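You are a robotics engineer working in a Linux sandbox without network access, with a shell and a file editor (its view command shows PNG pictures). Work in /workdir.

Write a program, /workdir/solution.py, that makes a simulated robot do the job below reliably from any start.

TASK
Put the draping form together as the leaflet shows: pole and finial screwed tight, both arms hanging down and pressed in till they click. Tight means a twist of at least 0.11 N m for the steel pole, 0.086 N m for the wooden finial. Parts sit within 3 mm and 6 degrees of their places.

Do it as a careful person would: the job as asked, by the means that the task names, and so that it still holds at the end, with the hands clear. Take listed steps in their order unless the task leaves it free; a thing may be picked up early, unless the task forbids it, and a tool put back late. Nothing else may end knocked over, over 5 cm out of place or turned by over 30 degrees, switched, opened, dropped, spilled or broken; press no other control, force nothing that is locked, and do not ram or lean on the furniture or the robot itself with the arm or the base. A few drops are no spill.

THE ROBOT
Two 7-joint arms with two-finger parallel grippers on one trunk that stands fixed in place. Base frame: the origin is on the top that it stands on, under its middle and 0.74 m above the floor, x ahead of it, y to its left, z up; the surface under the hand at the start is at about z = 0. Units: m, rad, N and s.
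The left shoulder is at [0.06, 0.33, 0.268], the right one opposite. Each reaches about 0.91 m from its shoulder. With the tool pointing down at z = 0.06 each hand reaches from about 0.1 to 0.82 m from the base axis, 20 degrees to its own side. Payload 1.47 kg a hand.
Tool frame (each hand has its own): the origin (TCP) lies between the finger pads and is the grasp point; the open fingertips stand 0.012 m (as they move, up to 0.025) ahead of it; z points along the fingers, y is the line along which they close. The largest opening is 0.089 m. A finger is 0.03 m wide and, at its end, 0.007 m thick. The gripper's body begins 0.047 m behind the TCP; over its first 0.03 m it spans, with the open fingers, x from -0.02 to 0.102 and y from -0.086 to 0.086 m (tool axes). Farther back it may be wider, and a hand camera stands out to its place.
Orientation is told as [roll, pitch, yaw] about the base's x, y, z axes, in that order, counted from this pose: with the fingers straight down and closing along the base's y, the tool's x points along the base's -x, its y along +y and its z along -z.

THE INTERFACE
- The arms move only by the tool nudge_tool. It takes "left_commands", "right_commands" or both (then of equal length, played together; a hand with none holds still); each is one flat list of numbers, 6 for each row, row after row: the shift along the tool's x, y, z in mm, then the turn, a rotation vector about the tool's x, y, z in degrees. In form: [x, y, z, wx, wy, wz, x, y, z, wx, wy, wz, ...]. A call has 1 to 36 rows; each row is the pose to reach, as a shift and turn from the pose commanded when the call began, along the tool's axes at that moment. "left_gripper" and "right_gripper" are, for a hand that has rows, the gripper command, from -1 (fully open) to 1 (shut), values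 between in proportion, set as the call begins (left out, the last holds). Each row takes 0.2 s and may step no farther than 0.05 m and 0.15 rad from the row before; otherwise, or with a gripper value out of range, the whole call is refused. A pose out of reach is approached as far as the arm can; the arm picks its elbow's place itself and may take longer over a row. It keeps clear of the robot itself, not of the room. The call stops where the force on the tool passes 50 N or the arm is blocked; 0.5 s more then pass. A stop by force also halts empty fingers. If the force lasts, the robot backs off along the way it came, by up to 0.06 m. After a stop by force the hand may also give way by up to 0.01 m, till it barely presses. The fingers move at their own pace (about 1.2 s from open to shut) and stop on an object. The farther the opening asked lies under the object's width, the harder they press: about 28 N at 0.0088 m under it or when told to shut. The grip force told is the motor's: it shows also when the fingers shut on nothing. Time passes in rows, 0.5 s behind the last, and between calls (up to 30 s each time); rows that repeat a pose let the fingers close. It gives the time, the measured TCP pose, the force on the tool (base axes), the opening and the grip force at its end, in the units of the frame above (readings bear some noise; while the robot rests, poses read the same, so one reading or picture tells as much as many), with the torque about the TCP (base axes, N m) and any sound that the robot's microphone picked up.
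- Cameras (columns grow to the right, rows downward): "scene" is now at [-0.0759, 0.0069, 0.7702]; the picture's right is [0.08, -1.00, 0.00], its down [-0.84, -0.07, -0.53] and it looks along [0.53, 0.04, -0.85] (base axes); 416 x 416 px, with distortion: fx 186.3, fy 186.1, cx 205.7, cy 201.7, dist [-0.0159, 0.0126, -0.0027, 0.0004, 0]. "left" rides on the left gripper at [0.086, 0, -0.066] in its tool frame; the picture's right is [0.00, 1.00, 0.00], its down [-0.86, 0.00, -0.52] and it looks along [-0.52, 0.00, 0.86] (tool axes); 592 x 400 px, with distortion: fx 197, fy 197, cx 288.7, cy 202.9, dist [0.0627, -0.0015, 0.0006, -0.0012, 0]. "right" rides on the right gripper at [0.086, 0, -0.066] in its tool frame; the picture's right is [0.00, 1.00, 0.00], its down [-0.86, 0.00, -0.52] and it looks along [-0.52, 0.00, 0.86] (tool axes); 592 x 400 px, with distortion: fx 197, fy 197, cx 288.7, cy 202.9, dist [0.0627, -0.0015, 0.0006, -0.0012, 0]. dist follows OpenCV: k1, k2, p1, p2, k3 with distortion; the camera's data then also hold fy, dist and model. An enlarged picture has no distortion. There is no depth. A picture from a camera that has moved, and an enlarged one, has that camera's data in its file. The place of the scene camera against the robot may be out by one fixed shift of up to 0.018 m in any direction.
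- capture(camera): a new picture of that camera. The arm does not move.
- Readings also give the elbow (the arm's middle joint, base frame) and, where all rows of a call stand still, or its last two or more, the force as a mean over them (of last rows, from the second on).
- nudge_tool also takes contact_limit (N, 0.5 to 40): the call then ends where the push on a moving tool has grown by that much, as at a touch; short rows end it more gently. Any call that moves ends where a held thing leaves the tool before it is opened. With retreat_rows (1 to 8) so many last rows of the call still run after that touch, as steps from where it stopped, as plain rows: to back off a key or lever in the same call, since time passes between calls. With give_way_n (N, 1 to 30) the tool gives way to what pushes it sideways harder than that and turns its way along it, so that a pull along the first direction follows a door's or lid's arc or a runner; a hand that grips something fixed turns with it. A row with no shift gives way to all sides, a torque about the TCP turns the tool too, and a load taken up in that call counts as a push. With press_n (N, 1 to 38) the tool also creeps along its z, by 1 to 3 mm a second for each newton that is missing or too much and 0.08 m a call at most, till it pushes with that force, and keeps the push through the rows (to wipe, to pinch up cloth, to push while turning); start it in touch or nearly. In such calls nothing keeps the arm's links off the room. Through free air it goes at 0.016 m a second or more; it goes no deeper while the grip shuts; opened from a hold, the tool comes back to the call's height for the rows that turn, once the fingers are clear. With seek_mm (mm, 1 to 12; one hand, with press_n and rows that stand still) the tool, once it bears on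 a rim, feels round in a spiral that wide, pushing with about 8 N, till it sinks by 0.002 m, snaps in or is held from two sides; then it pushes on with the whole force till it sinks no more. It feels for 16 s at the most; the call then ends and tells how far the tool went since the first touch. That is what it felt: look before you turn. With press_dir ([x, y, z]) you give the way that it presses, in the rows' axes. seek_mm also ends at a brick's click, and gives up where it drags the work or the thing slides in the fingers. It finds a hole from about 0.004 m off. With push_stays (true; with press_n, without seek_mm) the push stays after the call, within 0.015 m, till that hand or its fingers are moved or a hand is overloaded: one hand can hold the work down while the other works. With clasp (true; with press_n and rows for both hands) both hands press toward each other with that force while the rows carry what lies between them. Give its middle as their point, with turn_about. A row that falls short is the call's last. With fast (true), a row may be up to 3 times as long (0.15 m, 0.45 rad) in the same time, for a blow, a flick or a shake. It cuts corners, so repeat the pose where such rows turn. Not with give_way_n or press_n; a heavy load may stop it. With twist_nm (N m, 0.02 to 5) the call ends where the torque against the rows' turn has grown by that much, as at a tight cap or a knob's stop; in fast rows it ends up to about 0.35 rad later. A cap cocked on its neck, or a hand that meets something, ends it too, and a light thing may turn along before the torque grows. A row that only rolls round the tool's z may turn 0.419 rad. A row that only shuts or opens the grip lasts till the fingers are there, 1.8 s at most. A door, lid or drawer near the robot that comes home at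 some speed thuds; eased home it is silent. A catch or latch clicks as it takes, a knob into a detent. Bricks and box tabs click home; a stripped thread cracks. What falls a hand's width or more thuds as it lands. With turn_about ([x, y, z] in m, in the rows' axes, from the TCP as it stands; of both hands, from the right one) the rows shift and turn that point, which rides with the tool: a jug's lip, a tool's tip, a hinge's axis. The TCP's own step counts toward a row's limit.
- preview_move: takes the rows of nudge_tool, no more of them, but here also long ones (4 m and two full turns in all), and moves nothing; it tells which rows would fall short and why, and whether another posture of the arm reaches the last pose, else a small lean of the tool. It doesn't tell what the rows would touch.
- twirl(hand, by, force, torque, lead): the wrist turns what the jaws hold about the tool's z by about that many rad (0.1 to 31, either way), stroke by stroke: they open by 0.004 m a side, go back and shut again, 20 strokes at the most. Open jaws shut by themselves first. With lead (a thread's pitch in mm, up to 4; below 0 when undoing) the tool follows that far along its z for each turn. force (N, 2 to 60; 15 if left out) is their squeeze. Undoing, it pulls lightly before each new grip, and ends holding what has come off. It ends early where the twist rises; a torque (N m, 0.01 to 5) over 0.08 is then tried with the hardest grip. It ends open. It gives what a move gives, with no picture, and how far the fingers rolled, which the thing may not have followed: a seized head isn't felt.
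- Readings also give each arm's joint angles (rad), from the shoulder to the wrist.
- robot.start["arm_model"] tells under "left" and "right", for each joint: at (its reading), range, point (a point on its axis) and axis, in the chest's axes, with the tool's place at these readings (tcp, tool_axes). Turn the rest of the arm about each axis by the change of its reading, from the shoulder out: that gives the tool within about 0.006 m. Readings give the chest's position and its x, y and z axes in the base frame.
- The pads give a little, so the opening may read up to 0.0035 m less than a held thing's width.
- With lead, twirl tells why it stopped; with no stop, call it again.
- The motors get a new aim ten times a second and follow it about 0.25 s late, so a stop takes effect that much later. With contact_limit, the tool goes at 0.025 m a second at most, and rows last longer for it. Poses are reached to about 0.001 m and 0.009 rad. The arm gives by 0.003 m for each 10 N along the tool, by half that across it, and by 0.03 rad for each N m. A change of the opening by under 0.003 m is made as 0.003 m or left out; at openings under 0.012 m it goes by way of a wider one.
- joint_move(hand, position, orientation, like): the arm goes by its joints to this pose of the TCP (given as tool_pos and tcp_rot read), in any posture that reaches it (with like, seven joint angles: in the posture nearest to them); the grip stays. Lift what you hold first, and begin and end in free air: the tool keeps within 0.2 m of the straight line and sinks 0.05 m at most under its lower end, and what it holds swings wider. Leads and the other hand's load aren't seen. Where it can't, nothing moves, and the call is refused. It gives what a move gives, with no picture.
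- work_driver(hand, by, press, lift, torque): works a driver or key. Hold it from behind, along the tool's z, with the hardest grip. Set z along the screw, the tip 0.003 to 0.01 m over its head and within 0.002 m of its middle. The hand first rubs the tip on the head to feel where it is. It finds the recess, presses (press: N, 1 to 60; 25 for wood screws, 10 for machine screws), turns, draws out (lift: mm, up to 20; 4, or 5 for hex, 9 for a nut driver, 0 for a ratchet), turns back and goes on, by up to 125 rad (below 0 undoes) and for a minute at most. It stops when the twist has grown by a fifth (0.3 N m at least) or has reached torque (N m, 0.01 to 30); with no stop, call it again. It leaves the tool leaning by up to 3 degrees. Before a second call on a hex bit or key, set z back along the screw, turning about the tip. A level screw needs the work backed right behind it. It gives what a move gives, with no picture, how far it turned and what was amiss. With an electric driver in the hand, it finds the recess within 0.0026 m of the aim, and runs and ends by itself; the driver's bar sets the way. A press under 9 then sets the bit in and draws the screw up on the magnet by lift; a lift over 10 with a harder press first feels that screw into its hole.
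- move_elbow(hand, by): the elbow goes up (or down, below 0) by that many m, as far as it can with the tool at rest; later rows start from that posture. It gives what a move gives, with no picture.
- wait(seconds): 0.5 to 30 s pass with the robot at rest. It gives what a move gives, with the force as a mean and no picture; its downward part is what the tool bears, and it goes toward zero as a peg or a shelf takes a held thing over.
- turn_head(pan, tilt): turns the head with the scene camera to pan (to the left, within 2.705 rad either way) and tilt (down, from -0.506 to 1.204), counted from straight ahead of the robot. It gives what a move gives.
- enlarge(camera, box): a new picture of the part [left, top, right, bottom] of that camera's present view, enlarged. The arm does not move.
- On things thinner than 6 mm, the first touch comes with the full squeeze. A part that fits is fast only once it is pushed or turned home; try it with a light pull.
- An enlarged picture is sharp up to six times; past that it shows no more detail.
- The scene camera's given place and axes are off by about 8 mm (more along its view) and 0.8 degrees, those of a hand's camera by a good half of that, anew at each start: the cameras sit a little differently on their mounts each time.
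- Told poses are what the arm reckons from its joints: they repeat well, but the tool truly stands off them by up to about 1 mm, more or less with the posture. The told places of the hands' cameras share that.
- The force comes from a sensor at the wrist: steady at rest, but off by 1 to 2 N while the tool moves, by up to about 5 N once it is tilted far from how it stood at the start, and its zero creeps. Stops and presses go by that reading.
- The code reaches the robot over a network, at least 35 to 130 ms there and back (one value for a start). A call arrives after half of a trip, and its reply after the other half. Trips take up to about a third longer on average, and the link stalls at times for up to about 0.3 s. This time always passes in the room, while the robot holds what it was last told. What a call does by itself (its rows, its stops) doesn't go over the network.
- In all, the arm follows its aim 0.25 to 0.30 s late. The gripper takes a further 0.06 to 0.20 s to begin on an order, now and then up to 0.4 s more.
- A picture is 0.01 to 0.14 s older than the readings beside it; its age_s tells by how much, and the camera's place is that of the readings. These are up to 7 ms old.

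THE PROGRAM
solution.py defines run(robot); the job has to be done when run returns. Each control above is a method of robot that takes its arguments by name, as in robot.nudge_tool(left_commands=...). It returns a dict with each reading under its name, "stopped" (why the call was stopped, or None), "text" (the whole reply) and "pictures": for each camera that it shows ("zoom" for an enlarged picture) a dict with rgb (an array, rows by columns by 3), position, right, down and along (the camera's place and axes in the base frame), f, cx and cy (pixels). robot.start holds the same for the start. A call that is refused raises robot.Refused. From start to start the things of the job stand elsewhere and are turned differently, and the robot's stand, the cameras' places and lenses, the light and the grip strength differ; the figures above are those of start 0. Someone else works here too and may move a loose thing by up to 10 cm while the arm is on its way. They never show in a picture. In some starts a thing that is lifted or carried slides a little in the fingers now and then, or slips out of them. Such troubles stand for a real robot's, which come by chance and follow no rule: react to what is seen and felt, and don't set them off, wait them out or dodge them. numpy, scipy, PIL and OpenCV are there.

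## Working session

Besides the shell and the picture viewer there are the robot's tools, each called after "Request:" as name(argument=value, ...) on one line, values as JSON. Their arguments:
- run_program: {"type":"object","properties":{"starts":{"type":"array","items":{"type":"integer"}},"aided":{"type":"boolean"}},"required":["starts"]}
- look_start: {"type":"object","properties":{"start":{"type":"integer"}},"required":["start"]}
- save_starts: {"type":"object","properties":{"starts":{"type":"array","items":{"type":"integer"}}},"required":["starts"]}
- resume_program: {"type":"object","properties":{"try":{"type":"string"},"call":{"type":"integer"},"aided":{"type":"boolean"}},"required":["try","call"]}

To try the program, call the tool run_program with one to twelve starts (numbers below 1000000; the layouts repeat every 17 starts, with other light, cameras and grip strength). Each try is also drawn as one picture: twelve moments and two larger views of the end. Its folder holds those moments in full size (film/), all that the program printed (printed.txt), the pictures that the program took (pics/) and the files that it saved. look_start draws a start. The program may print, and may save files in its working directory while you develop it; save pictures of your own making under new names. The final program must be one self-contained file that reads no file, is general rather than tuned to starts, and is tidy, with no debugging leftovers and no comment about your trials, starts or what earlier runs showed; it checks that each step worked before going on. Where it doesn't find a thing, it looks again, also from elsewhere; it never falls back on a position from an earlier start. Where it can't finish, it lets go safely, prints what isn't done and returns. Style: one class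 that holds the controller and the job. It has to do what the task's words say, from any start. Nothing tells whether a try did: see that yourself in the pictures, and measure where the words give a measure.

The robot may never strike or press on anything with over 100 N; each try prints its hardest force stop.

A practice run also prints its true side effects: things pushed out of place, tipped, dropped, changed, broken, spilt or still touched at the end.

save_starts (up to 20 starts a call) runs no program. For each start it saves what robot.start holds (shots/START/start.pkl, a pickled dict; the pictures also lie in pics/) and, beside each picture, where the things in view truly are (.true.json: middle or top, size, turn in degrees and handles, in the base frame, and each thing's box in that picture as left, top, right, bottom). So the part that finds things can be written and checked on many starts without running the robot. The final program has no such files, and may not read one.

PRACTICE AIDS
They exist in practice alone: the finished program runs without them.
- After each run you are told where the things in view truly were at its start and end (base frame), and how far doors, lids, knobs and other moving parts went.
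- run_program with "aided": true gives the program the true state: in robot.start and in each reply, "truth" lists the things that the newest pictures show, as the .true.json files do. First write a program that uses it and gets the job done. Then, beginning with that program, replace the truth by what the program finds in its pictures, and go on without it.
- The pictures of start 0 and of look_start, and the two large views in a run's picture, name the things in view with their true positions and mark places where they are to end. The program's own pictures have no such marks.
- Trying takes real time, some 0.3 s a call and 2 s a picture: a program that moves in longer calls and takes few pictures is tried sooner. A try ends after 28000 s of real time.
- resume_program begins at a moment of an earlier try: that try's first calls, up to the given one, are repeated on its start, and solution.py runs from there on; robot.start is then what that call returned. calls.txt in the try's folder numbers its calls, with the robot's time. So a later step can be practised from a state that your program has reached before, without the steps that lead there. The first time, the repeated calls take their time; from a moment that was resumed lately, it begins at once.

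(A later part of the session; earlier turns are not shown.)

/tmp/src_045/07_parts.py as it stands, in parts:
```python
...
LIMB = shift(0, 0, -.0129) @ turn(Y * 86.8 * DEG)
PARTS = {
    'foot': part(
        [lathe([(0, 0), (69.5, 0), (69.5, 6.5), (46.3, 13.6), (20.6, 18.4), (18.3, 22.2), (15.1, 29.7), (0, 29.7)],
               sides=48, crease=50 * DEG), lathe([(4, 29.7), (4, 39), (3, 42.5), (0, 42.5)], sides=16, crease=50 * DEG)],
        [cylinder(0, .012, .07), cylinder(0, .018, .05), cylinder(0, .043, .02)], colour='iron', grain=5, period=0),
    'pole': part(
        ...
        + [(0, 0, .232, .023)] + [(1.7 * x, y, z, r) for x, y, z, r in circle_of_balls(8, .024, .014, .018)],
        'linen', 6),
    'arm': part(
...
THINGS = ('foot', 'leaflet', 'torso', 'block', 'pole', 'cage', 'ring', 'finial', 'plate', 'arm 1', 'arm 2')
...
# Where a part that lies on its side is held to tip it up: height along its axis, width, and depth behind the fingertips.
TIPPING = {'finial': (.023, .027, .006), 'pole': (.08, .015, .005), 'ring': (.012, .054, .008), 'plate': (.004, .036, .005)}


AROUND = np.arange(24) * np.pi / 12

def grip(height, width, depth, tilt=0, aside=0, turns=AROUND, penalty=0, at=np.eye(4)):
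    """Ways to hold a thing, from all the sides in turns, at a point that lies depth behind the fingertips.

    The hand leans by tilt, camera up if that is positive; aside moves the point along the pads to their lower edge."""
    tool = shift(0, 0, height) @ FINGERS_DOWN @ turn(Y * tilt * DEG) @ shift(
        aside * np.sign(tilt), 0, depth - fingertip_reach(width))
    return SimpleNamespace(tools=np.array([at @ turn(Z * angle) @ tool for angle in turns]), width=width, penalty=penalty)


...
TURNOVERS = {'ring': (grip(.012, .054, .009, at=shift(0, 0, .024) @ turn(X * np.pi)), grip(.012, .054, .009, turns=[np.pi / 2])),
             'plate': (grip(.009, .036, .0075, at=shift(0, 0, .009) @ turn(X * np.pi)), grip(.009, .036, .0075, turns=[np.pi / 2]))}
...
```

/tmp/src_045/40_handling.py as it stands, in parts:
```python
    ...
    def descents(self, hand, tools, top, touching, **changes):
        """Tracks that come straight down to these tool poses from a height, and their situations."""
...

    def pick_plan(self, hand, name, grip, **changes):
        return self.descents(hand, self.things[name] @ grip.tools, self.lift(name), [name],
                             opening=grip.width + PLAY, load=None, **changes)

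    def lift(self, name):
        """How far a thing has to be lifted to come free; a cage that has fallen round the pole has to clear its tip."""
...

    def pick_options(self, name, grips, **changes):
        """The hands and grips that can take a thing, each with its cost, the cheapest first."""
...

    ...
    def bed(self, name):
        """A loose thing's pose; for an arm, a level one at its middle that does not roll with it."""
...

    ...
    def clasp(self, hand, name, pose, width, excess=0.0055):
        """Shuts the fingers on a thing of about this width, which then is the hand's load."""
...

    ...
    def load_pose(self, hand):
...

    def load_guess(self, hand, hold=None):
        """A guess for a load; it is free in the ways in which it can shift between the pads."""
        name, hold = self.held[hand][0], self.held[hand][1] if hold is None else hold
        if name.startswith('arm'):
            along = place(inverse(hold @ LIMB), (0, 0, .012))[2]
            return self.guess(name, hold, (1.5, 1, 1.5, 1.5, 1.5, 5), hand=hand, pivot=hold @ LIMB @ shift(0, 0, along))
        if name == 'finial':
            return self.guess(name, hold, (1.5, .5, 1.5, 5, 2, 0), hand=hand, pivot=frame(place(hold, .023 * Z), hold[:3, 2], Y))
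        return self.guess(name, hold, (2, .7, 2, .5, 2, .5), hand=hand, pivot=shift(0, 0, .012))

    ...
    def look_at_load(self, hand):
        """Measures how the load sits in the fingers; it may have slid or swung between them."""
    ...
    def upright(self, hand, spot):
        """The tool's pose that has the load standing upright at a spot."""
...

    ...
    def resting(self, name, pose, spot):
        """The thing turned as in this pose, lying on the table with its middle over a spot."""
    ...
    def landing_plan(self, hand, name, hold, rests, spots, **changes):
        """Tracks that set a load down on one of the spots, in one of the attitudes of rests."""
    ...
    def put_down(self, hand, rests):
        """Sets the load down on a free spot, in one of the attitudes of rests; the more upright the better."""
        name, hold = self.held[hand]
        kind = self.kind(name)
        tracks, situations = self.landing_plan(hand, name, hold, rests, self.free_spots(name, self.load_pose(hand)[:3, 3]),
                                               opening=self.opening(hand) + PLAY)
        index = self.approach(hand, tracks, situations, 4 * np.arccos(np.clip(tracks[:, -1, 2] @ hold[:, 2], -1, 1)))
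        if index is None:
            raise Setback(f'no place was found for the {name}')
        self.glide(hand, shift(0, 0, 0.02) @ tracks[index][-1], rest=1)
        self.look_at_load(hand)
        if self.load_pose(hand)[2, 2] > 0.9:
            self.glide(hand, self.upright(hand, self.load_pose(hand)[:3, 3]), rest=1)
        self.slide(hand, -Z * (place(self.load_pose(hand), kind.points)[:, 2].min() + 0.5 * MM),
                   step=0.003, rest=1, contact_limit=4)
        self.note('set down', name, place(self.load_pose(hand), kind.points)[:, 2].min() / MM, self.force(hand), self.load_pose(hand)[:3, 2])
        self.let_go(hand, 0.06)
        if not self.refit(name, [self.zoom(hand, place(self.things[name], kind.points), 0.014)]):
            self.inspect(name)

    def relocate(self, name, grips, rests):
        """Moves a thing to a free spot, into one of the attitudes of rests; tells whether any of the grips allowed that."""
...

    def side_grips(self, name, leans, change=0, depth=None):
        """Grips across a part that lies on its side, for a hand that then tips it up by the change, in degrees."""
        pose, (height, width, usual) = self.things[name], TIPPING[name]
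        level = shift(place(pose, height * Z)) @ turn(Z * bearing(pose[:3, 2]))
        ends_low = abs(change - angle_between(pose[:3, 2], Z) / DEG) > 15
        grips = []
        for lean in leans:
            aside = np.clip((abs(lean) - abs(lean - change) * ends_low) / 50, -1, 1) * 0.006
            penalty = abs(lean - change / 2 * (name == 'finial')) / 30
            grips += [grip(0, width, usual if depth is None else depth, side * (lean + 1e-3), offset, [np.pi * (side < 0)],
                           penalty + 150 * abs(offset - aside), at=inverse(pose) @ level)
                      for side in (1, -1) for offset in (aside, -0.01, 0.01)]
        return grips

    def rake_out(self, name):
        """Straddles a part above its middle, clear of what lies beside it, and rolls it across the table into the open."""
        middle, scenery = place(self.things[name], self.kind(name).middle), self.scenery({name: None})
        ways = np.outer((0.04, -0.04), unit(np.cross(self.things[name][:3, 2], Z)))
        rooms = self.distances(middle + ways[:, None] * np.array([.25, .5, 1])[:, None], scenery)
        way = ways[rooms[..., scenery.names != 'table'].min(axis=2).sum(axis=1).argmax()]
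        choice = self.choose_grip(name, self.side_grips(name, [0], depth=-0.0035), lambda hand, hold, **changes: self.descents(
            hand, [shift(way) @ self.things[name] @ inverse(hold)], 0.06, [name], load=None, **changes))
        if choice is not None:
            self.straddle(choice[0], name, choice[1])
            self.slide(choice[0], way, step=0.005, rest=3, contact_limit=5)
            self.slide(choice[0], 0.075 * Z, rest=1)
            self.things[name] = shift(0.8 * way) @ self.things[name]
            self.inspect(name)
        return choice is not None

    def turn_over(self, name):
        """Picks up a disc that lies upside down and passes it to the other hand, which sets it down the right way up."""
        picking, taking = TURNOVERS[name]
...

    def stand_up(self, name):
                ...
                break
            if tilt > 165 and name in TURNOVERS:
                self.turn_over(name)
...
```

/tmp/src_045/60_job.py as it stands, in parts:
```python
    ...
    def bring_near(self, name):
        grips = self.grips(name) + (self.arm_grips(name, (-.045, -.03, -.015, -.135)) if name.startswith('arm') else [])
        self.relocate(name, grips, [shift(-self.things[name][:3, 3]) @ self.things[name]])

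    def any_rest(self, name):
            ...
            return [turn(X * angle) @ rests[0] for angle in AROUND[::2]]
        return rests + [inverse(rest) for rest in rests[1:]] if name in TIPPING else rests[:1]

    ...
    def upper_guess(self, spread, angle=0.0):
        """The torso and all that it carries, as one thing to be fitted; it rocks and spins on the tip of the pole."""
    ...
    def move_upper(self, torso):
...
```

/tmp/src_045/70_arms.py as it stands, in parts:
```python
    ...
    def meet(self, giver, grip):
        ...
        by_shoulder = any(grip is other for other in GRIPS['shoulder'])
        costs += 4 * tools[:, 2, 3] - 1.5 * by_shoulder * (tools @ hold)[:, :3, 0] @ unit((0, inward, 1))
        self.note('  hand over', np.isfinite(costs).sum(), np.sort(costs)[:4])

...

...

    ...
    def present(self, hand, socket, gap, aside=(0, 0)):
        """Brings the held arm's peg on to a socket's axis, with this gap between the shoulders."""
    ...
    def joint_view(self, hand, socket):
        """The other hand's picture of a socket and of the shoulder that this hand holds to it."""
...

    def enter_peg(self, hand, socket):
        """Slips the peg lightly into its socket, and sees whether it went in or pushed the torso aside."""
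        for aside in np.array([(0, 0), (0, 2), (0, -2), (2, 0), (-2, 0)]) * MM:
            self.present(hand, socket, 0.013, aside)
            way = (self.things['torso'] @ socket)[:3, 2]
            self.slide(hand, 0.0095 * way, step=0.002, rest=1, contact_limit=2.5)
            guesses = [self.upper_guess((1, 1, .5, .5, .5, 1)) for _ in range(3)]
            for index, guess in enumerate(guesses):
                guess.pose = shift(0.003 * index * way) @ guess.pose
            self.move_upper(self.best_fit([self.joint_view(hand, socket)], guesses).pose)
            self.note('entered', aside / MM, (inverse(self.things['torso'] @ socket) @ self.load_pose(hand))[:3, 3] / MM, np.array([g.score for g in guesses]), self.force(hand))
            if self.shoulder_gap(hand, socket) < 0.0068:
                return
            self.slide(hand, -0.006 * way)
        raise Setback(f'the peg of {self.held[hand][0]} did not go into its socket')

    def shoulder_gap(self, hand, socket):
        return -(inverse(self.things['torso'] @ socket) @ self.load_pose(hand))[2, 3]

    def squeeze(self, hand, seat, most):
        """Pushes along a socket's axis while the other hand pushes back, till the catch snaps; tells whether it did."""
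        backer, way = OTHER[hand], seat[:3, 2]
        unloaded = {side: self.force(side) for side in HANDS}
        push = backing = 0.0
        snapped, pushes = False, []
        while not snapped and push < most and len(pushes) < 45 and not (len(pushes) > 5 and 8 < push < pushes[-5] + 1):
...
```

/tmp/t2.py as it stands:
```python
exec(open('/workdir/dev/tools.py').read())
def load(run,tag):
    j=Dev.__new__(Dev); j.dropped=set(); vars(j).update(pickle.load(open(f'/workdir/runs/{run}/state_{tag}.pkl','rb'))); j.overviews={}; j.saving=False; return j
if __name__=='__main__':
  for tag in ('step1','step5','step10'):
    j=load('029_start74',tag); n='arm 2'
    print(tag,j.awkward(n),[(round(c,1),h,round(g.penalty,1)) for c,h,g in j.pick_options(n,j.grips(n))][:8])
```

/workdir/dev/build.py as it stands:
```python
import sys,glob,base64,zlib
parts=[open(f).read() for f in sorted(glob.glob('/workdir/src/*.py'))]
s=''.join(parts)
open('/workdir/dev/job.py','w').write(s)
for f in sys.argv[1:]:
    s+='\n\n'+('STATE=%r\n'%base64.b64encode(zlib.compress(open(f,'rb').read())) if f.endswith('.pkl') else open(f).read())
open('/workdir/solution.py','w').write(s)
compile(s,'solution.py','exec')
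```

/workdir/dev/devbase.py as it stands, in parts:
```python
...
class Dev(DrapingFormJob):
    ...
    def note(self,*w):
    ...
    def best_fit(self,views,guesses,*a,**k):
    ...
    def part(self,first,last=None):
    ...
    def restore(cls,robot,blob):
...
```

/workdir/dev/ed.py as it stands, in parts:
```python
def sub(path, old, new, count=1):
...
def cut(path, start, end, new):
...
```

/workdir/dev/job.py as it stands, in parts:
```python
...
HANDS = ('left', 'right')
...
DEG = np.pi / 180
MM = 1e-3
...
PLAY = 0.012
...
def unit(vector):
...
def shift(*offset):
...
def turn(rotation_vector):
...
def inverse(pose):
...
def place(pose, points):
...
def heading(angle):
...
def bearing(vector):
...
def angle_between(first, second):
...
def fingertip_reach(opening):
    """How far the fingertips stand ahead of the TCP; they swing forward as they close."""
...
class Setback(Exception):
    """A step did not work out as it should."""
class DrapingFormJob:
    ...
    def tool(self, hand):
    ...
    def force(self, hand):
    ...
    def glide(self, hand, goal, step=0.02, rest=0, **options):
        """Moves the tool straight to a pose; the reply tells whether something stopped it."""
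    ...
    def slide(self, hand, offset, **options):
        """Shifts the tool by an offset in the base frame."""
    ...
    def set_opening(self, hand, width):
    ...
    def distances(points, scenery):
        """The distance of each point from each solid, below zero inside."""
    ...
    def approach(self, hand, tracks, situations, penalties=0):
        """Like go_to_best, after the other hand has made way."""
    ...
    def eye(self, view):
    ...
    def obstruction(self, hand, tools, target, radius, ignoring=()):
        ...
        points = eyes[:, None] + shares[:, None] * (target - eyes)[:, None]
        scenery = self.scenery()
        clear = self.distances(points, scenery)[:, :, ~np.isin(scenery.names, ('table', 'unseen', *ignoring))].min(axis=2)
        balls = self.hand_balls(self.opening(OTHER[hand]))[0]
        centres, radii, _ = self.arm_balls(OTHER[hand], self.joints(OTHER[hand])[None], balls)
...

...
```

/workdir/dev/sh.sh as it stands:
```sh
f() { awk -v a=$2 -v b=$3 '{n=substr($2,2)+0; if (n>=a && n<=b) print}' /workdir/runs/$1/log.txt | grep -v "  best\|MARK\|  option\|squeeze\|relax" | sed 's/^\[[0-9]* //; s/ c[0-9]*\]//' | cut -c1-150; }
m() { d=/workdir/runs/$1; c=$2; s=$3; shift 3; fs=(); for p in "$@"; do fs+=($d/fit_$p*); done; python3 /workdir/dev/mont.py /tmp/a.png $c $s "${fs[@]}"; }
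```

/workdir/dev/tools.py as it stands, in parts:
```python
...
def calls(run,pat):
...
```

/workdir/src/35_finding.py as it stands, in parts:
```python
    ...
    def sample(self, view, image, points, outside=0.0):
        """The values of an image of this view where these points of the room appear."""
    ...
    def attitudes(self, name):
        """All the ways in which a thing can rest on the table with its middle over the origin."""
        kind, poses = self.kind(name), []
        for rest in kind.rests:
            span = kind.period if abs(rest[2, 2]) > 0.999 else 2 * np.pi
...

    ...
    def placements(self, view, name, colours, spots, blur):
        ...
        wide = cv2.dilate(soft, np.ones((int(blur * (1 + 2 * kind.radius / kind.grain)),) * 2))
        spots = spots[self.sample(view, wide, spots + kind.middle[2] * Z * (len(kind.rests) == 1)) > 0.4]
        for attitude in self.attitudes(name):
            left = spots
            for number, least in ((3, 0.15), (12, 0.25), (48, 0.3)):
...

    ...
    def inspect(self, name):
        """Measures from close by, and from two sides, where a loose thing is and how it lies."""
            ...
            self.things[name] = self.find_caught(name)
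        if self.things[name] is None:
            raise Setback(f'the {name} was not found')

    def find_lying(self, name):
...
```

```bash
cd /workdir; cat > /tmp/e1.py <<'E'
exec(open('/workdir/dev/ed.py').read())
sub('07_parts.py',"""        'linen', 6),""","""        'linen', 6, [turn(X * angle * DEG) for angle in (0, -92.5, 88.4)]),""")
sub('07_parts.py',"""TIPPING = {'finial': (.023, .027, .006), 'pole': (.08, .015, .005), 'ring': (.012, .054, .008), 'plate': (.004, .036, .005)}
""","""TIPPING = {'finial': (.023, .027, .006), 'pole': (.08, .015, .005), 'ring': (.012, .054, .008), 'plate': (.004, .036, .005),
           'torso': (.235, .035, .01)}
""")
sub('07_parts.py',"""    The hand leans by tilt, camera up if that is positive; aside moves the point along the pads to their lower edge.\"\"\"""",
"""    The hand leans by tilt, camera up if that is positive; aside moves the point along the pads to their lower edge.
    Moves are changes of pose that the hand has to be able to make from there.\"\"\"""")
sub('07_parts.py',"penalty=0, at=np.eye(4)):","penalty=0, at=np.eye(4), moves=()):")
sub('07_parts.py',"""    return SimpleNamespace(tools=np.array([at @ turn(Z * angle) @ tool for angle in turns]), width=width, penalty=penalty)""",
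"""    return SimpleNamespace(tools=np.array([at @ turn(Z * angle) @ tool for angle in turns]), width=width, penalty=penalty,
                           moves=moves)""")
# finding
sub('35_finding.py',"""        \"\"\"All the ways in which a thing can rest on the table with its middle over the origin.\"\"\"
        kind, poses = self.kind(name), []
        for rest in kind.rests:""","""        \"\"\"All the ways in which a thing can rest on the table with its middle over the origin; the torso begins upright.\"\"\"
        kind, poses = self.kind(name), []
        for rest in kind.rests[:1] if name == 'torso' and name not in self.dropped else kind.rests:""")
sub('35_finding.py',"""        if self.things[name] is None:
            raise Setback(f'the {name} was not found')""","""        if self.things[name] is None:
            self.dropped.add(name)
            raise Setback(f'the {name} was not found')""")
sub('35_finding.py',"""        spots = spots[self.sample(view, wide, spots + kind.middle[2] * Z * (len(kind.rests) == 1)) > 0.4]
        for attitude in self.attitudes(name):
            left = spots""","""        for attitude in self.attitudes(name):
            left = spots[self.sample(view, wide, spots + place(attitude, kind.middle)) > 0.4]""")
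# handling
sub('40_handling.py',"""        return self.descents(hand, self.things[name] @ grip.tools, self.lift(name), [name],
                             opening=grip.width + PLAY, load=None, **changes)
""","""        tracks, situations = self.descents(hand, self.things[name] @ grip.tools, self.lift(name), [name],
                                           opening=grip.width + PLAY, load=None, **changes)
        return (np.concatenate([tracks] + [move @ tracks[:, -1:] for move in grip.moves], axis=1),
                situations + situations[-1:] * len(grip.moves))
""")
sub('40_handling.py',"""        name, hold = self.held[hand]
        kind = self.kind(name)
        tracks, situations = self.landing_plan(""","""        name, hold = self.held[hand]
        tracks, situations = self.landing_plan(""")
sub('40_handling.py',"""        self.glide(hand, shift(0, 0, 0.02) @ tracks[index][-1], rest=1)
        self.look_at_load(hand)
""","""        self.glide(hand, shift(0, 0, 0.02) @ tracks[index][-1], rest=1)
        self.land(hand)

    def land(self, hand):
        \"\"\"Lowers a load that hangs just over the table till it rests, and lets it go.\"\"\"
        name = self.held[hand][0]
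        kind = self.kind(name)
        self.look_at_load(hand)
""")
sub('40_handling.py',"def side_grips(self, name, leans, change=0, depth=None):","def side_grips(self, name, leans, change=0, depth=None, moves=()):")
sub('40_handling.py',"at=inverse(pose) @ level)","at=inverse(pose) @ level, moves=moves)")
cut('40_handling.py',"    def rake_out(self, name):","    def turn_over(self, name):",'''    def way_out(self, name, length):
        """The shift of this length that best takes a part into the open; one that lies on its side has to roll."""
        pose, scenery = self.things[name], self.scenery({name: None})
        axis = (pose @ LIMB if name.startswith('arm') else pose)[:3, 2]
        angles = AROUND if abs(axis[2]) > 0.9 else bearing(axis) + AROUND[[6, 18]]
        ways = length * np.array([heading(angle) for angle in angles])
        rooms = self.distances(place(pose, self.kind(name).middle) + ways[:, None] * np.array([.25, .5, 1])[:, None], scenery)
        return ways[rooms[..., scenery.names != 'table'].min(axis=2).sum(axis=1).argmax()]

    def rake_out(self, name):
        """Straddles a part above its middle, clear of what lies beside it, and rolls it across the table into the open."""
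        way = self.way_out(name, 0.04)
        for _, hand, grip in self.pick_options(name, self.side_grips(name, [0], depth=-0.0035, moves=[shift(way)]))[:1]:
            self.straddle(hand, name, grip)
            self.slide(hand, way, step=0.005, rest=3, contact_limit=5)
            self.slide(hand, 0.075 * Z, rest=1)
            self.things[name] = shift(0.8 * way) @ self.things[name]
            self.inspect(name)
            return True
        return self.draw_out(name)

    def draw_out(self, name):
        """Sets the shut fingertips on a low part that they cannot get round, and draws it some way into the open."""
        points, way = place(self.things[name], self.kind(name).points), self.way_out(name, 0.028)
        middle = self.bed(name)[:3, 3] if name.startswith('arm') else place(self.things[name], self.kind(name).middle)
        tools = grip(0.008, 0, 0, turns=bearing(way) + AROUND[::12], at=shift(middle)).tools
        for hand in sorted(HANDS, key=lambda hand: np.linalg.norm(self.arms[hand].points[0] - middle)):
            if points[:, 2].max() < 0.045 and self.held[hand] is None:
                self.set_opening(hand, 0)
                index = self.approach(hand, *self.descents(hand, tools, 0.08, THINGS[::-1]))
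                if index is not None:
                    self.glide(hand, shift(0, 0, 0.03) @ tools[index], rest=1)
                    self.slide(hand, -0.039 * Z, step=0.003, contact_limit=3)
                    self.note('touch', self.tool(hand)[2, 3] - fingertip_reach(0), middle, self.force(hand))
                    self.slide(hand, way, step=0.002, press_n=5)
                    self.note('drawn', self.tool(hand)[2, 3] - fingertip_reach(0), self.force(hand))
                    self.slide(hand, 0.075 * Z, rest=1)
                    self.things[name] = shift(0.6 * way) @ self.things[name]
                    self.inspect(name)
                    return True
        return False

    def raise_torso(self):
        """Takes the lying torso by its neck and swings it up, its base resting on the table; tells whether that could be done."""
        lying, grips = self.things['torso'], []
        hinge = unit(np.cross(lying[:3, 2], Z)) * angle_between(lying[:3, 2], Z)
        for end in (0.04, 0.12, 0.2):
            poses = [self.resting('torso', turn(share * hinge) @ lying, place(lying, Z * (0.13 + share * (end - 0.13))))
                     for share in np.linspace(0, 1, 9)[1:]]
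            moves = [pose @ inverse(lying) for pose in poses + [shift(0, 0, 0.015) @ poses[-1]]]
            grips += self.side_grips('torso', range(15, 80, 15), 90, moves=moves)
        for _, hand, grip in self.pick_options('torso', grips)[:1]:
            self.straddle(hand, 'torso', grip)
            self.clasp(hand, 'torso', self.things['torso'], grip.width)
            self.things['torso'], start = None, self.aims[hand]
            for move in grip.moves:
                self.glide(hand, move @ start, step=0.01)
                self.note('raising', self.force(hand), self.opening(hand))
            self.rest(hand)
            self.land(hand)
            return True
        return False

''')
sub('40_handling.py',"""            if tilt > 165 and name in TURNOVERS:""","""            if name == 'torso':
                if not self.raise_torso():
                    break
                continue
            if tilt > 165 and name in TURNOVERS:""")
sub('60_job.py',"""        self.relocate(name, grips, [shift(-self.things[name][:3, 3]) @ self.things[name]])
""","""        if not self.relocate(name, grips, [shift(-self.things[name][:3, 3]) @ self.things[name]]):
            self.draw_out(name)
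""")
sub('60_job.py',"if name in TIPPING else rests[:1]","if name in TIPPING and name != 'torso' else rests[:1]")
# peg
cut('70_arms.py',"    def enter_peg(self, hand, socket):","    def shoulder_gap(",'''    def enter_peg(self, hand, socket):
        """Slips the peg lightly into its socket, and sees whether it went in or pushed the torso aside.

        How deep it got on the bevel tells how far off it was, and so where to try next."""
        spots = np.mgrid[-3:3.1:0.25, -3:3.1:0.25].reshape(2, -1).T * MM
        belief = np.exp(-0.5 * ((spots / (1.5 * MM)) ** 2).sum(axis=1))
        for attempt in range(8):
            aside = spots[belief.argmax()]
            self.present(hand, socket, 0.013, aside)
            way = (self.things['torso'] @ socket)[:3, 2]
            self.slide(hand, 0.0095 * way, step=0.002, rest=1, contact_limit=2.5)
            guesses = [self.upper_guess((1, 1, .5, .5, .5, 1)) for _ in range(3)]
            for index, guess in enumerate(guesses):
                guess.pose = shift(0.003 * index * way) @ guess.pose
            self.move_upper(self.best_fit([self.joint_view(hand, socket)], guesses).pose)
            self.note('entered', aside / MM, (inverse(self.things['torso'] @ socket) @ self.load_pose(hand))[:3, 3] / MM, np.array([g.score for g in guesses]), self.force(hand))
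            gap = self.shoulder_gap(hand, socket) / MM
            if gap < 6.8 + 0.3 * min(attempt, 4):
                return
            expected = np.interp(np.linalg.norm(spots - aside, axis=1) / MM, (0.4, 0.9, 2.4), (5, 7.2, 9.3))
            belief *= np.exp(-0.5 * ((min(gap, 9.3) - expected) / 0.8) ** 2) + 0.01
            self.slide(hand, -0.006 * way)
        raise Setback(f'the peg of {self.held[hand][0]} did not go into its socket')

''')
sub('70_arms.py',"""        costs += 4 * tools[:, 2, 3] - 1.5 * by_shoulder""","""        scenery = self.scenery()
        beneath = self.distances(tools[:, :3, 3] * (1, 1, 0), scenery)[:, :-1].min(axis=1)
        costs += 4 * tools[:, 2, 3] + 10 * np.maximum(0.12 - beneath, 0) - 1.5 * by_shoulder""")
sub('70_arms.py',"""        scenery = self.scenery()
        beneath = self.distances(tools[:, :3, 3] * (1, 1, 0), scenery)""","""        beneath = self.distances(tools[:, :3, 3] * (1, 1, 0), self.scenery())""")
E
python3 /tmp/e1.py && python3 dev/build.py dev/devbase.py dev/e8.py && cat > /tmp/q2.py <<'E'
exec(open('/tmp/t2.py').read().split("if __name__")[0])
import time
j=load('045_start99','setback_7_1'); j.quiet=True
rng=np.random.default_rng(1)
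class Stop(Exception): pass
def straddle(hand,name,grip): raise Stop((hand,round(grip.penalty,1)))
j.straddle=straddle
j.things['torso']=None
sc=j.scenery(); n=0; ok=0
print({k:None if v is None else v[:2,3].round(2).tolist() for k,v in j.things.items()})
while n<30:
    spot=np.r_[rng.uniform(.2,.55),rng.uniform(-.35,.35),0]; a=rng.uniform(0,2*np.pi)
    pose=j.resting('torso',turn(Z*a)@PARTS['torso'].rests[rng.integers(1,3)],spot)
    if j.distances(place(pose,PARTS['torso'].points),sc)[:,:-1].min()<0: continue
    n+=1; j.things['torso']=pose; t=time.time()
    try: r=j.raise_torso()
    except Stop as e: r=e; ok+=1
    print(spot[:2].round(2),round(bearing(pose[:3,2])/DEG),r,round(time.time()-t,1))
print(ok,n)
E
python3 /tmp/q2.py
```

```text
{'foot': [0.36, -0.09], 'leaflet': [0.51, 0.25], 'torso': None, 'block': [0.18, -0.02], 'pole': [0.36, -0.09], 'cage': [0.36, -0.09], 'ring': [0.36, -0.09], 'finial': [0.57, -0.36], 'plate': [0.21, -0.18], 'arm 1': [0.54, -0.47], 'arm 2': [0.43, -0.32]}
[0.26 0.33] -84 ('left', np.float64(1.0)) 4.1
[ 0.48 -0.22] 119 False 0.2
[0.29 0.19] -14 ('right', np.float64(1.0)) 0.8
[0.33 0.16] -35 ('right', np.float64(0.5)) 1.4
[0.24 0.16] -22 ('right', np.float64(1.0)) 3.1
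[0.3  0.17] 69 ('left', np.float64(1.0)) 2.0
[0.27 0.28] -84 ('left', np.float64(0.5)) 4.7
[ 0.55 -0.17] 36 ('right', np.float64(0.5)) 1.2
[0.3 0.2] 0 ('right', np.float64(1.7)) 0.4
[0.23 0.32] 104 False 3.0
[0.39 0.08] -78 False 0.2
[0.27 0.12] 115 ('right', np.float64(0.5)) 1.8
[ 0.53 -0.24] -86 False 0.2
[0.25 0.15] -171 ('right', np.float64(0.5)) 3.3
[0.21 0.23] 112 False 1.4
[0.21 0.22] -167 False 1.6
[ 0.21 -0.3 ] 77 False 1.3
[ 0.22 -0.23] 10 False 0.4
[ 0.42 -0.17] 54 ('right', np.float64(0.5)) 2.9
[0.26 0.09] -19 ('right', np.float64(0.5)) 2.8
[ 0.39 -0.2 ] 10 ('left', np.float64(0.5)) 4.1
[0.3  0.29] 95 ('left', np.float64(1.5)) 4.8
[0.22 0.23] -157 False 2.9
[ 0.44 -0.21] 37 ('left', np.float64(0.5)) 4.8
[0.3  0.15] -12 ('right', np.float64(0.5)) 1.2
[ 0.54 -0.23] -49 ('right', np.float64(0.5)) 3.6
[ 0.21 -0.29] -14 False 2.6
[0.39 0.05] 137 ('right', np.float64(0.5)) 4.0
[ 0.5 -0.2] 150 False 0.2
[0.26 0.18] 23 ('right', np.float64(0.5)) 1.3
19 30
```

```bash
cd /workdir; cat > /tmp/q2.py <<'E'
exec(open('/tmp/t2.py').read().split("if __name__")[0])
import time
j=load('045_start99','setback_7_1'); j.quiet=True
rng=np.random.default_rng(1)
j.things['torso']=None
sc=j.scenery(); n=0; ok=0
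while n<30:
    spot=np.r_[rng.uniform(.2,.55),rng.uniform(-.35,.35),0]; a=rng.uniform(0,2*np.pi)
    pose=j.resting('torso',turn(Z*a)@PARTS['torso'].rests[rng.integers(1,3)],spot)
    if j.distances(place(pose,PARTS['torso'].points),sc)[:,:-1].min()<0: continue
    n+=1; j.things['torso']=pose; t=time.time()
    if n-1 not in (1,9,10,12,14,15,16,17,22,26,28): continue
    out=[]
    for lean in (-30,-15,0,15,30,45,60,75):
        o=j.pick_options('torso',j.side_grips('torso',[lean])[:4:3])
        out.append((lean,len(o)))
    neck=place(pose,.235*Z); d=j.distances(neck,sc)[:-1]
    print(spot[:2].round(2),round(bearing(pose[:3,2])/DEG),neck.round(2),sc.names[d.argmin()],round(float(d.min()),3),out)
E
python3 /tmp/q2.py
```

```text
[ 0.48 -0.22] 119 [ 0.43 -0.13  0.03] foot 0.024 [(-30, 0), (-15, 0), (0, 0), (15, 0), (30, 0), (45, 0), (60, 0), (75, 0)]
[0.23 0.32] 104 [0.2  0.42 0.05] leaflet 0.135 [(-30, 0), (-15, 2), (0, 0), (15, 0), (30, 1), (45, 2), (60, 1), (75, 1)]
[0.39 0.08] -78 [ 0.41 -0.02  0.05] foot 0.037 [(-30, 0), (-15, 0), (0, 0), (15, 0), (30, 0), (45, 0), (60, 0), (75, 0)]
[ 0.53 -0.24] -86 [ 0.54 -0.35  0.03] finial 0.02 [(-30, 0), (-15, 0), (0, 0), (15, 0), (30, 0), (45, 0), (60, 0), (75, 0)]
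[0.21 0.23] 112 [0.17 0.32 0.03] leaflet 0.181 [(-30, 0), (-15, 0), (0, 0), (15, 0), (30, 0), (45, 0), (60, 0), (75, 0)]
[0.21 0.22] -167 [0.11 0.19 0.05] block 0.165 [(-30, 0), (-15, 0), (0, 0), (15, 0), (30, 0), (45, 0), (60, 0), (75, 0)]
[ 0.21 -0.3 ] 77 [ 0.23 -0.2   0.03] plate 0.026 [(-30, 0), (-15, 0), (0, 2), (15, 4), (30, 4), (45, 0), (60, 0), (75, 0)]
[ 0.22 -0.23] 10 [ 0.33 -0.22  0.05] foot 0.073 [(-30, 0), (-15, 2), (0, 4), (15, 0), (30, 0), (45, 0), (60, 0), (75, 0)]
[0.22 0.23] -157 [0.12 0.19 0.05] block 0.162 [(-30, 0), (-15, 2), (0, 2), (15, 2), (30, 2), (45, 2), (60, 0), (75, 0)]
[ 0.21 -0.29] -14 [ 0.31 -0.31  0.05] arm 2 0.046 [(-30, 0), (-15, 2), (0, 4), (15, 2), (30, 2), (45, 2), (60, 1), (75, 0)]
[ 0.5 -0.2] 150 [ 0.41 -0.14  0.03] foot 0.022 [(-30, 0), (-15, 0), (0, 0), (15, 0), (30, 0), (45, 0), (60, 0), (75, 0)]
```

```bash
cd /workdir; cat > /tmp/e2.py <<'E'
exec(open('/workdir/dev/ed.py').read())
cut('40_handling.py',"    def way_out(self, name, length):","        for _, hand, grip in self.pick_options(name, self.side_grips(name, [0]",'''    def way_out(self, name, length):
        """The shift of this length that best takes a part into the open; a round one on its side has to roll."""
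        pose = self.things[name]
        axis = (pose @ LIMB if name.startswith('arm') else pose)[:3, 2]
        angles = AROUND if abs(axis[2]) > 0.9 or name == 'torso' else bearing(axis) + AROUND[[6, 18]]
        ways = length * np.array([heading(angle) for angle in angles])
        points = place(pose, self.kind(name).samples) + (ways[:, None] * np.array([.25, .5, 1])[:, None])[:, :, None]
        rooms = np.min([self.distances(points, self.scenery({name: None}))[..., :-1].min(axis=-1)]
                       + [np.linalg.norm((points - arm.points[0])[..., :2], axis=-1) / 2 - 0.05 for arm in self.arms.values()], axis=0)
        return ways[np.log(np.clip(rooms + 0.015, 0.001, 0.14)).sum(axis=(1, 2)).argmax()]

    def rake_out(self, name):
        """Straddles a part above its middle, clear of what lies beside it, and rakes it across the table into the open."""
        way = self.way_out(name, 0.07 if name == 'torso' else 0.04)
        straddling = (.095, .077, -.008) if name == 'torso' else (*TIPPING[name][:2], -.0035)
''')
sub('40_handling.py',"self.side_grips(name, [0], depth=-0.0035, moves=[shift(way)])","self.side_grips(name, [0], where=straddling, moves=[shift(way)])")
sub('40_handling.py',"self.slide(hand, way, step=0.005, rest=3, contact_limit=5)","self.slide(hand, way, step=0.005, rest=3, contact_limit=10 if name == 'torso' else 5)")
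sub('40_handling.py',"change=0, depth=None, moves=()):","change=0, where=None, moves=()):")
sub('40_handling.py',"pose, (height, width, usual) = self.things[name], TIPPING[name]","pose, (height, width, depth) = self.things[name], where or TIPPING[name]")
sub('40_handling.py',"grip(0, width, usual if depth is None else depth, side","grip(0, width, depth, side")
sub('40_handling.py',"                if not self.raise_torso():","                if not (self.raise_torso() or self.rake_out(name)):")
E
python3 /tmp/e2.py && python3 dev/build.py dev/devbase.py dev/e8.py && cat > /tmp/q2.py <<'E'
exec(open('/tmp/t2.py').read().split("if __name__")[0])
import time
j=load('045_start99','setback_7_1'); j.quiet=True
rng=np.random.default_rng(1)
class Stop(Exception): pass
def straddle(hand,name,grip): raise Stop(hand,grip)
j.straddle=straddle
j.things['torso']=None
sc=j.scenery(); n=0; ok=0
while n<30:
    spot=np.r_[rng.uniform(.2,.55),rng.uniform(-.35,.35),0]; a=rng.uniform(0,2*np.pi)
    pose=j.resting('torso',turn(Z*a)@PARTS['torso'].rests[rng.integers(1,3)],spot)
    if j.distances(place(pose,PARTS['torso'].points),sc)[:,:-1].min()<0: continue
    n+=1; j.things['torso']=pose; t=time.time()
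    if n-1 not in (1,9,10,12,14,15,16,17,22,26,28): continue
    out=[]
    for k in range(5):
        try: j.raise_torso()
        except Stop: out.append('RAISED'); break
        try: j.rake_out('torso'); out.append('stuck'); break
        except Stop as e:
            w=e.args[1].moves[0][:3,3]; j.things['torso']=shift(.8*w)@j.things['torso']
            out.append((round(bearing(w)/DEG),round(float(j.distances(place(j.things['torso'],PARTS['torso'].points),sc)[:,:-1].min()),3)))
    print(spot[:2].round(2),round(bearing(pose[:3,2])/DEG),out)
E
python3 /tmp/q2.py
```

```text
[ 0.48 -0.22] 119 [(30, 0.025), (30, 0.05), 'RAISED']
[0.23 0.32] 104 [(-30, 0.032), 'RAISED']
[0.39 0.08] -78 [(150, 0.021), (120, 0.046), (-90, 0.019), (90, 0.046), (-90, 0.019)]
[ 0.53 -0.24] -86 [(45, 0.015), 'RAISED']
[0.21 0.23] 112 [(-30, 0.056), (-45, 0.049), 'RAISED']
[0.21 0.22] -167 [(-75, 0.051), 'RAISED']
[ 0.21 -0.3 ] 77 ['stuck']
[ 0.22 -0.23] 10 [(0, 0.02), 'RAISED']
[0.22 0.23] -157 [(-75, 0.046), 'RAISED']
[ 0.21 -0.29] -14 ['stuck']
[ 0.5 -0.2] 150 [(15, 0.025), (0, 0.074), (-60, 0.075), (120, 0.074), (-60, 0.075)]
```

```bash
cd /workdir; cat > dev/at.py <<'E'
import sys,pickle
exec(open('/workdir/dev/tools.py').read())
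s=pickle.load(open(f'/workdir/runs/{sys.argv[1]}/state_{sys.argv[2]}.pkl','rb')); t=s['now']['time_s']; print(t,s['calls'])
L=open(f'/workdir/runs/{sys.argv[1]}/calls.txt').read().splitlines()
print('\n'.join(l[:110] for l in L[max(s['calls']-1,0):s['calls']+4]))
E
python3 dev/at.py 045_start99 setback_7_0; python3 dev/at.py 045_start98 setback_11_3; python3 dev/at.py 045_start98 step10
cat > dev/x3.py <<'E'
def run(robot):
    j=Dev.restore(robot,STATE); j.part(7,7)
E
python3 dev/build.py dev/devbase.py runs/045_start99/state_setback_7_0.pkl dev/x3.py
```

```text
687.0 388
388 684.6 s enlarge
389 687.0 s joint_move
390 689.1 s joint_move
391 689.2 s capture
392 689.4 s enlarge
1809.8 1026
1026 1808.8 s joint_move
1027 1809.8 s nudge_tool
1028 1809.9 s enlarge
1029 1814.0 s joint_move
1030 1816.2 s joint_move
1497.7 811
811 1497.7 s enlarge
812 1499.2 s enlarge
813 1501.9 s joint_move
814 1504.4 s joint_move
815 1506.7 s joint_move
```

Request:
resume_program(try="045_start99", call=389)

```text
start 99: the program ran to its end; ended at 2222 s after 303 calls; force stops 1, the hardest at 50 N; side effects: form pole is still touched; picture: runs/046_start99/film.png
truly, at the start (base frame, m): cast iron foot middle [0.355, -0.089, 0.022], turned 45.0 degrees; ring pincushion middle [0.33, 0.06, 0.012], turned -41.0 degrees; skirt cage middle [0.245, 0.161, 0.039], turned -49.0 degrees; linen torso middle [0.562, -0.181, 0.131], turned -49.0 degrees; neck plate middle [0.214, -0.176, 0.005], turned 151.0 degrees; steel pole middle [0.173, 0.006, 0.119], turned -82.0 degrees; wooden finial middle [0.171, 0.071, 0.015], turned 5.0 degrees; padded arm middle [0.464, -0.459, 0.016], turned 80.0 degrees; padded arm middle [0.358, -0.345, 0.016], turned 113.0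 degrees; draping form leaflet middle [0.505, 0.246, 0.133], turned -69.0 degrees; peg block middle [0.177, -0.024, 0.015], turned -82.0 degrees
truly, at the end (base frame, m): cast iron foot middle [0.327, -0.061, 0.022], turned 52.0 degrees; ring pincushion middle [0.327, -0.06, 0.059], turned 28.0 degrees; skirt cage middle [0.326, -0.06, 0.132], turned 74.0 degrees; linen torso middle [0.39, 0.064, 0.036], turned 28.0 degrees; neck plate middle [0.214, -0.176, 0.005], turned 151.0 degrees; steel pole middle [0.326, -0.06, 0.133], turned -55.0 degrees; padded arm middle [0.464, -0.459, 0.016], turned 80.0 degrees; padded arm middle [0.358, -0.345, 0.016], turned 113.0 degrees; draping form leaflet middle [0.519, 0.251, 0.133], turned -66.0 degrees; peg block middle [0.177, -0.024, 0.015], turned -82.0 degrees
the torso: the torso was not found
the torso: the fingers were held up on their way to the torso
the torso: the fingers were held up on their way to the torso
the torso: the torso is out of reach
the torso: the torso is out of reach
the torso: the torso is out of reach
the torso: the torso is out of reach
the torso: the torso is out of reach
the torso: the torso is out of reach
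the torso: the torso is out of reach
the torso: the torso is out of reach
the torso: the torso is out of reach
the torso: the torso is out of reach
the torso: the torso is out of reach
Not done: the torso, the neck plate, the finial, the first arm, the second arm, setting the torso straight
```

```bash
cd /workdir; source dev/sh.sh; f 046_start99 388 560 | head -70; ls runs/046_start99 | grep fit_ | head -60 | tr '\n' ' '
```

```text
#393 refresh 0.834 257 [1.94 -0.09 0.02] []
#401 inspected torso [0.307 0.3896 0.2411 0.3618 0.4443 0] 0.3583 [0.4746 -0.0271 0.0023] [0.0446 0.0203 0.9988]
#410 caught torso 0.2115 248 0.02033 [0.3583 -0.0863 0.1758] [-0.0108 0.0028 0.9999]
#410 caught torso 0.3092 246 0.01719 [0.3101 -0.0413 0.1904] [0.3777 -0.3286 0.8657]
#410 SETBACK the torso the torso was not found
#416 refresh 0.8344 263 [1.72 -0.08 0.02] ['torso']
#425   located scene torso 0.4666 [0.501 -0.0479 0.0432]
#428   located left torso 0.4388 [0.5057 -0.0446 0.0384]
#432   located left torso 0.07027 [0.4275 0.1731 0]
#435   located left torso 0.5015 [0.5063 -0.0454 0.0406]
#440   located right torso 0.411 [0.502 -0.0512 0.0435]
#443   located right torso 0.2136 [0.6142 0.0837 0.0414]
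#453 inspected torso [0.928 0.9422 0.344 0.4316 0.9366 0.9421 0.3676 0.3591 0] 0.9161 [0.5045 -0.0464 0.0412] [-0.5088 0.8599 -0.0416]
#453 tilt torso 92.38
#459 close look torso 0.815 0.815 213 [-0.6405 -0.3405 0.0214]
#461 close look torso 0.7418 0.6962 396 [-0.1681 -0.0096 0.0094]
#463 SETBACK the torso the fingers were held up on their way to the torso
#472 refresh 0.8261 256 [2.22 -0.23 0.02] []
#480 inspected torso [0.9501 0.9532 0.3606 0.415 0.9566 0] 0.9026 [0.4479 -0.07 0.0466] [-0.091 0.9936 -0.0672]
#480 tilt torso 93.85
#485 close look torso 0.8802 0.8802 167 [-1.23 0.70 0.00]
#487 close look torso 0.8684 0.8385 361 [0.39 0.2639 0.0366]
#498 inspected torso [0.9823 0.965 0.3434 0.3784 0.9794 0.631 0.342 0.352 0] 0.9778 [0.4454 -0.0416 0.0399] [-0.4222 0.9058 -0.0361]
#498 tilt torso 92.07
#505 close look torso 0.9854 0.9854 137 [-0.1301 -0.1215 -0.0286]
#507 close look torso 0.9536 0.9337 302 [-0.0427 -0.0346 -0.0249]
#509 SETBACK the torso the fingers were held up on their way to the torso
#514 refresh 0.4907 162 [-0.59 2.25 0.00] []
#521 inspected torso [0.9341 0.6026 0.4099 0.4708 0.9339 0.9274 0.3798 0.4055 0] 0.9429 [0.4518 -0.0513 0.0403] [-0.4611 0.8865 -0.0402]
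#521 tilt torso 92.3
#523 SETBACK the torso the torso is out of reach
#527 refresh 0.4871 165 [-0.81 2.58 -0.00] []
#535 inspected torso [0.8967 0.6607 0.4642 0.4055 0.5188 0.916 0.4175 0.4054 0] 0.8944 [0.4521 -0.0508 0.0405] [-0.4626 0.8857 -0.0394]
#535 tilt torso 92.26
#539 SETBACK the torso the torso is out of reach
#543 refresh 0.48 163 [1.79 1.39 0.01] []
#547 REFUSED False [0.65 0.44 -0.13 1.48 0.12 1.46 0.24] [1.12 0.18 -0.20 1.55 0.11 1.03 -0.30]
#551 inspected torso [0.8969 0.8795 0.4294 0.4128 0.9093 0.8762 0.4083 0.4738 0] 0.8567 [0.4517 -0.0507 0.0406] [-0.4619 0.886 -0.0402]
#551 tilt torso 92.3
#556 SETBACK the torso the torso is out of reach
#560 refresh 0.5306 164 [-0.2871 0.6094 0.0001] []
fit_0393_131_0.jpg fit_0396_132_s.jpg fit_0401_133_s.jpg fit_0401_134_0.jpg fit_0401_134_1.jpg fit_0401_135_0.jpg fit_0401_135_1.jpg fit_0401_136_0.jpg fit_0401_136_1.jpg fit_0401_137_0.jpg fit_0401_137_1.jpg fit_0401_138_0.jpg fit_0401_138_1.jpg fit_0401_139_b.jpg fit_0410_140_b.jpg fit_0410_141_b.jpg fit_0416_142_0.jpg fit_0425_143_s.jpg fit_0428_144_s.jpg fit_0432_145_s.jpg fit_0435_146_s.jpg fit_0440_147_s.jpg fit_0443_148_s.jpg fit_0448_149_s.jpg fit_0453_150_s.jpg fit_0453_151_0.jpg fit_0453_151_1.jpg fit_0453_152_0.jpg fit_0453_152_1.jpg fit_0453_153_0.jpg fit_0453_153_1.jpg fit_0453_154_0.jpg fit_0453_154_1.jpg fit_0453_155_0.jpg fit_0453_155_1.jpg fit_0453_156_0.jpg fit_0453_156_1.jpg fit_0453_157_0.jpg fit_0453_157_1.jpg fit_0453_158_0.jpg fit_0453_158_1.jpg fit_0453_159_b.jpg fit_0459_160_b.jpg fit_0461_161_b.jpg fit_0472_162_0.jpg fit_0476_163_s.jpg fit_0480_164_s.jpg fit_0480_165_0.jpg fit_0480_165_1.jpg fit_0480_166_0.jpg fit_0480_166_1.jpg fit_0480_167_0.jpg fit_0480_167_1.jpg fit_0480_168_0.jpg fit_0480_168_1.jpg fit_0480_169_0.jpg fit_0480_169_1.jpg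 fit_0480_170_b.jpg fit_0485_171_b.jpg fit_0487_172_b.jpg 
```

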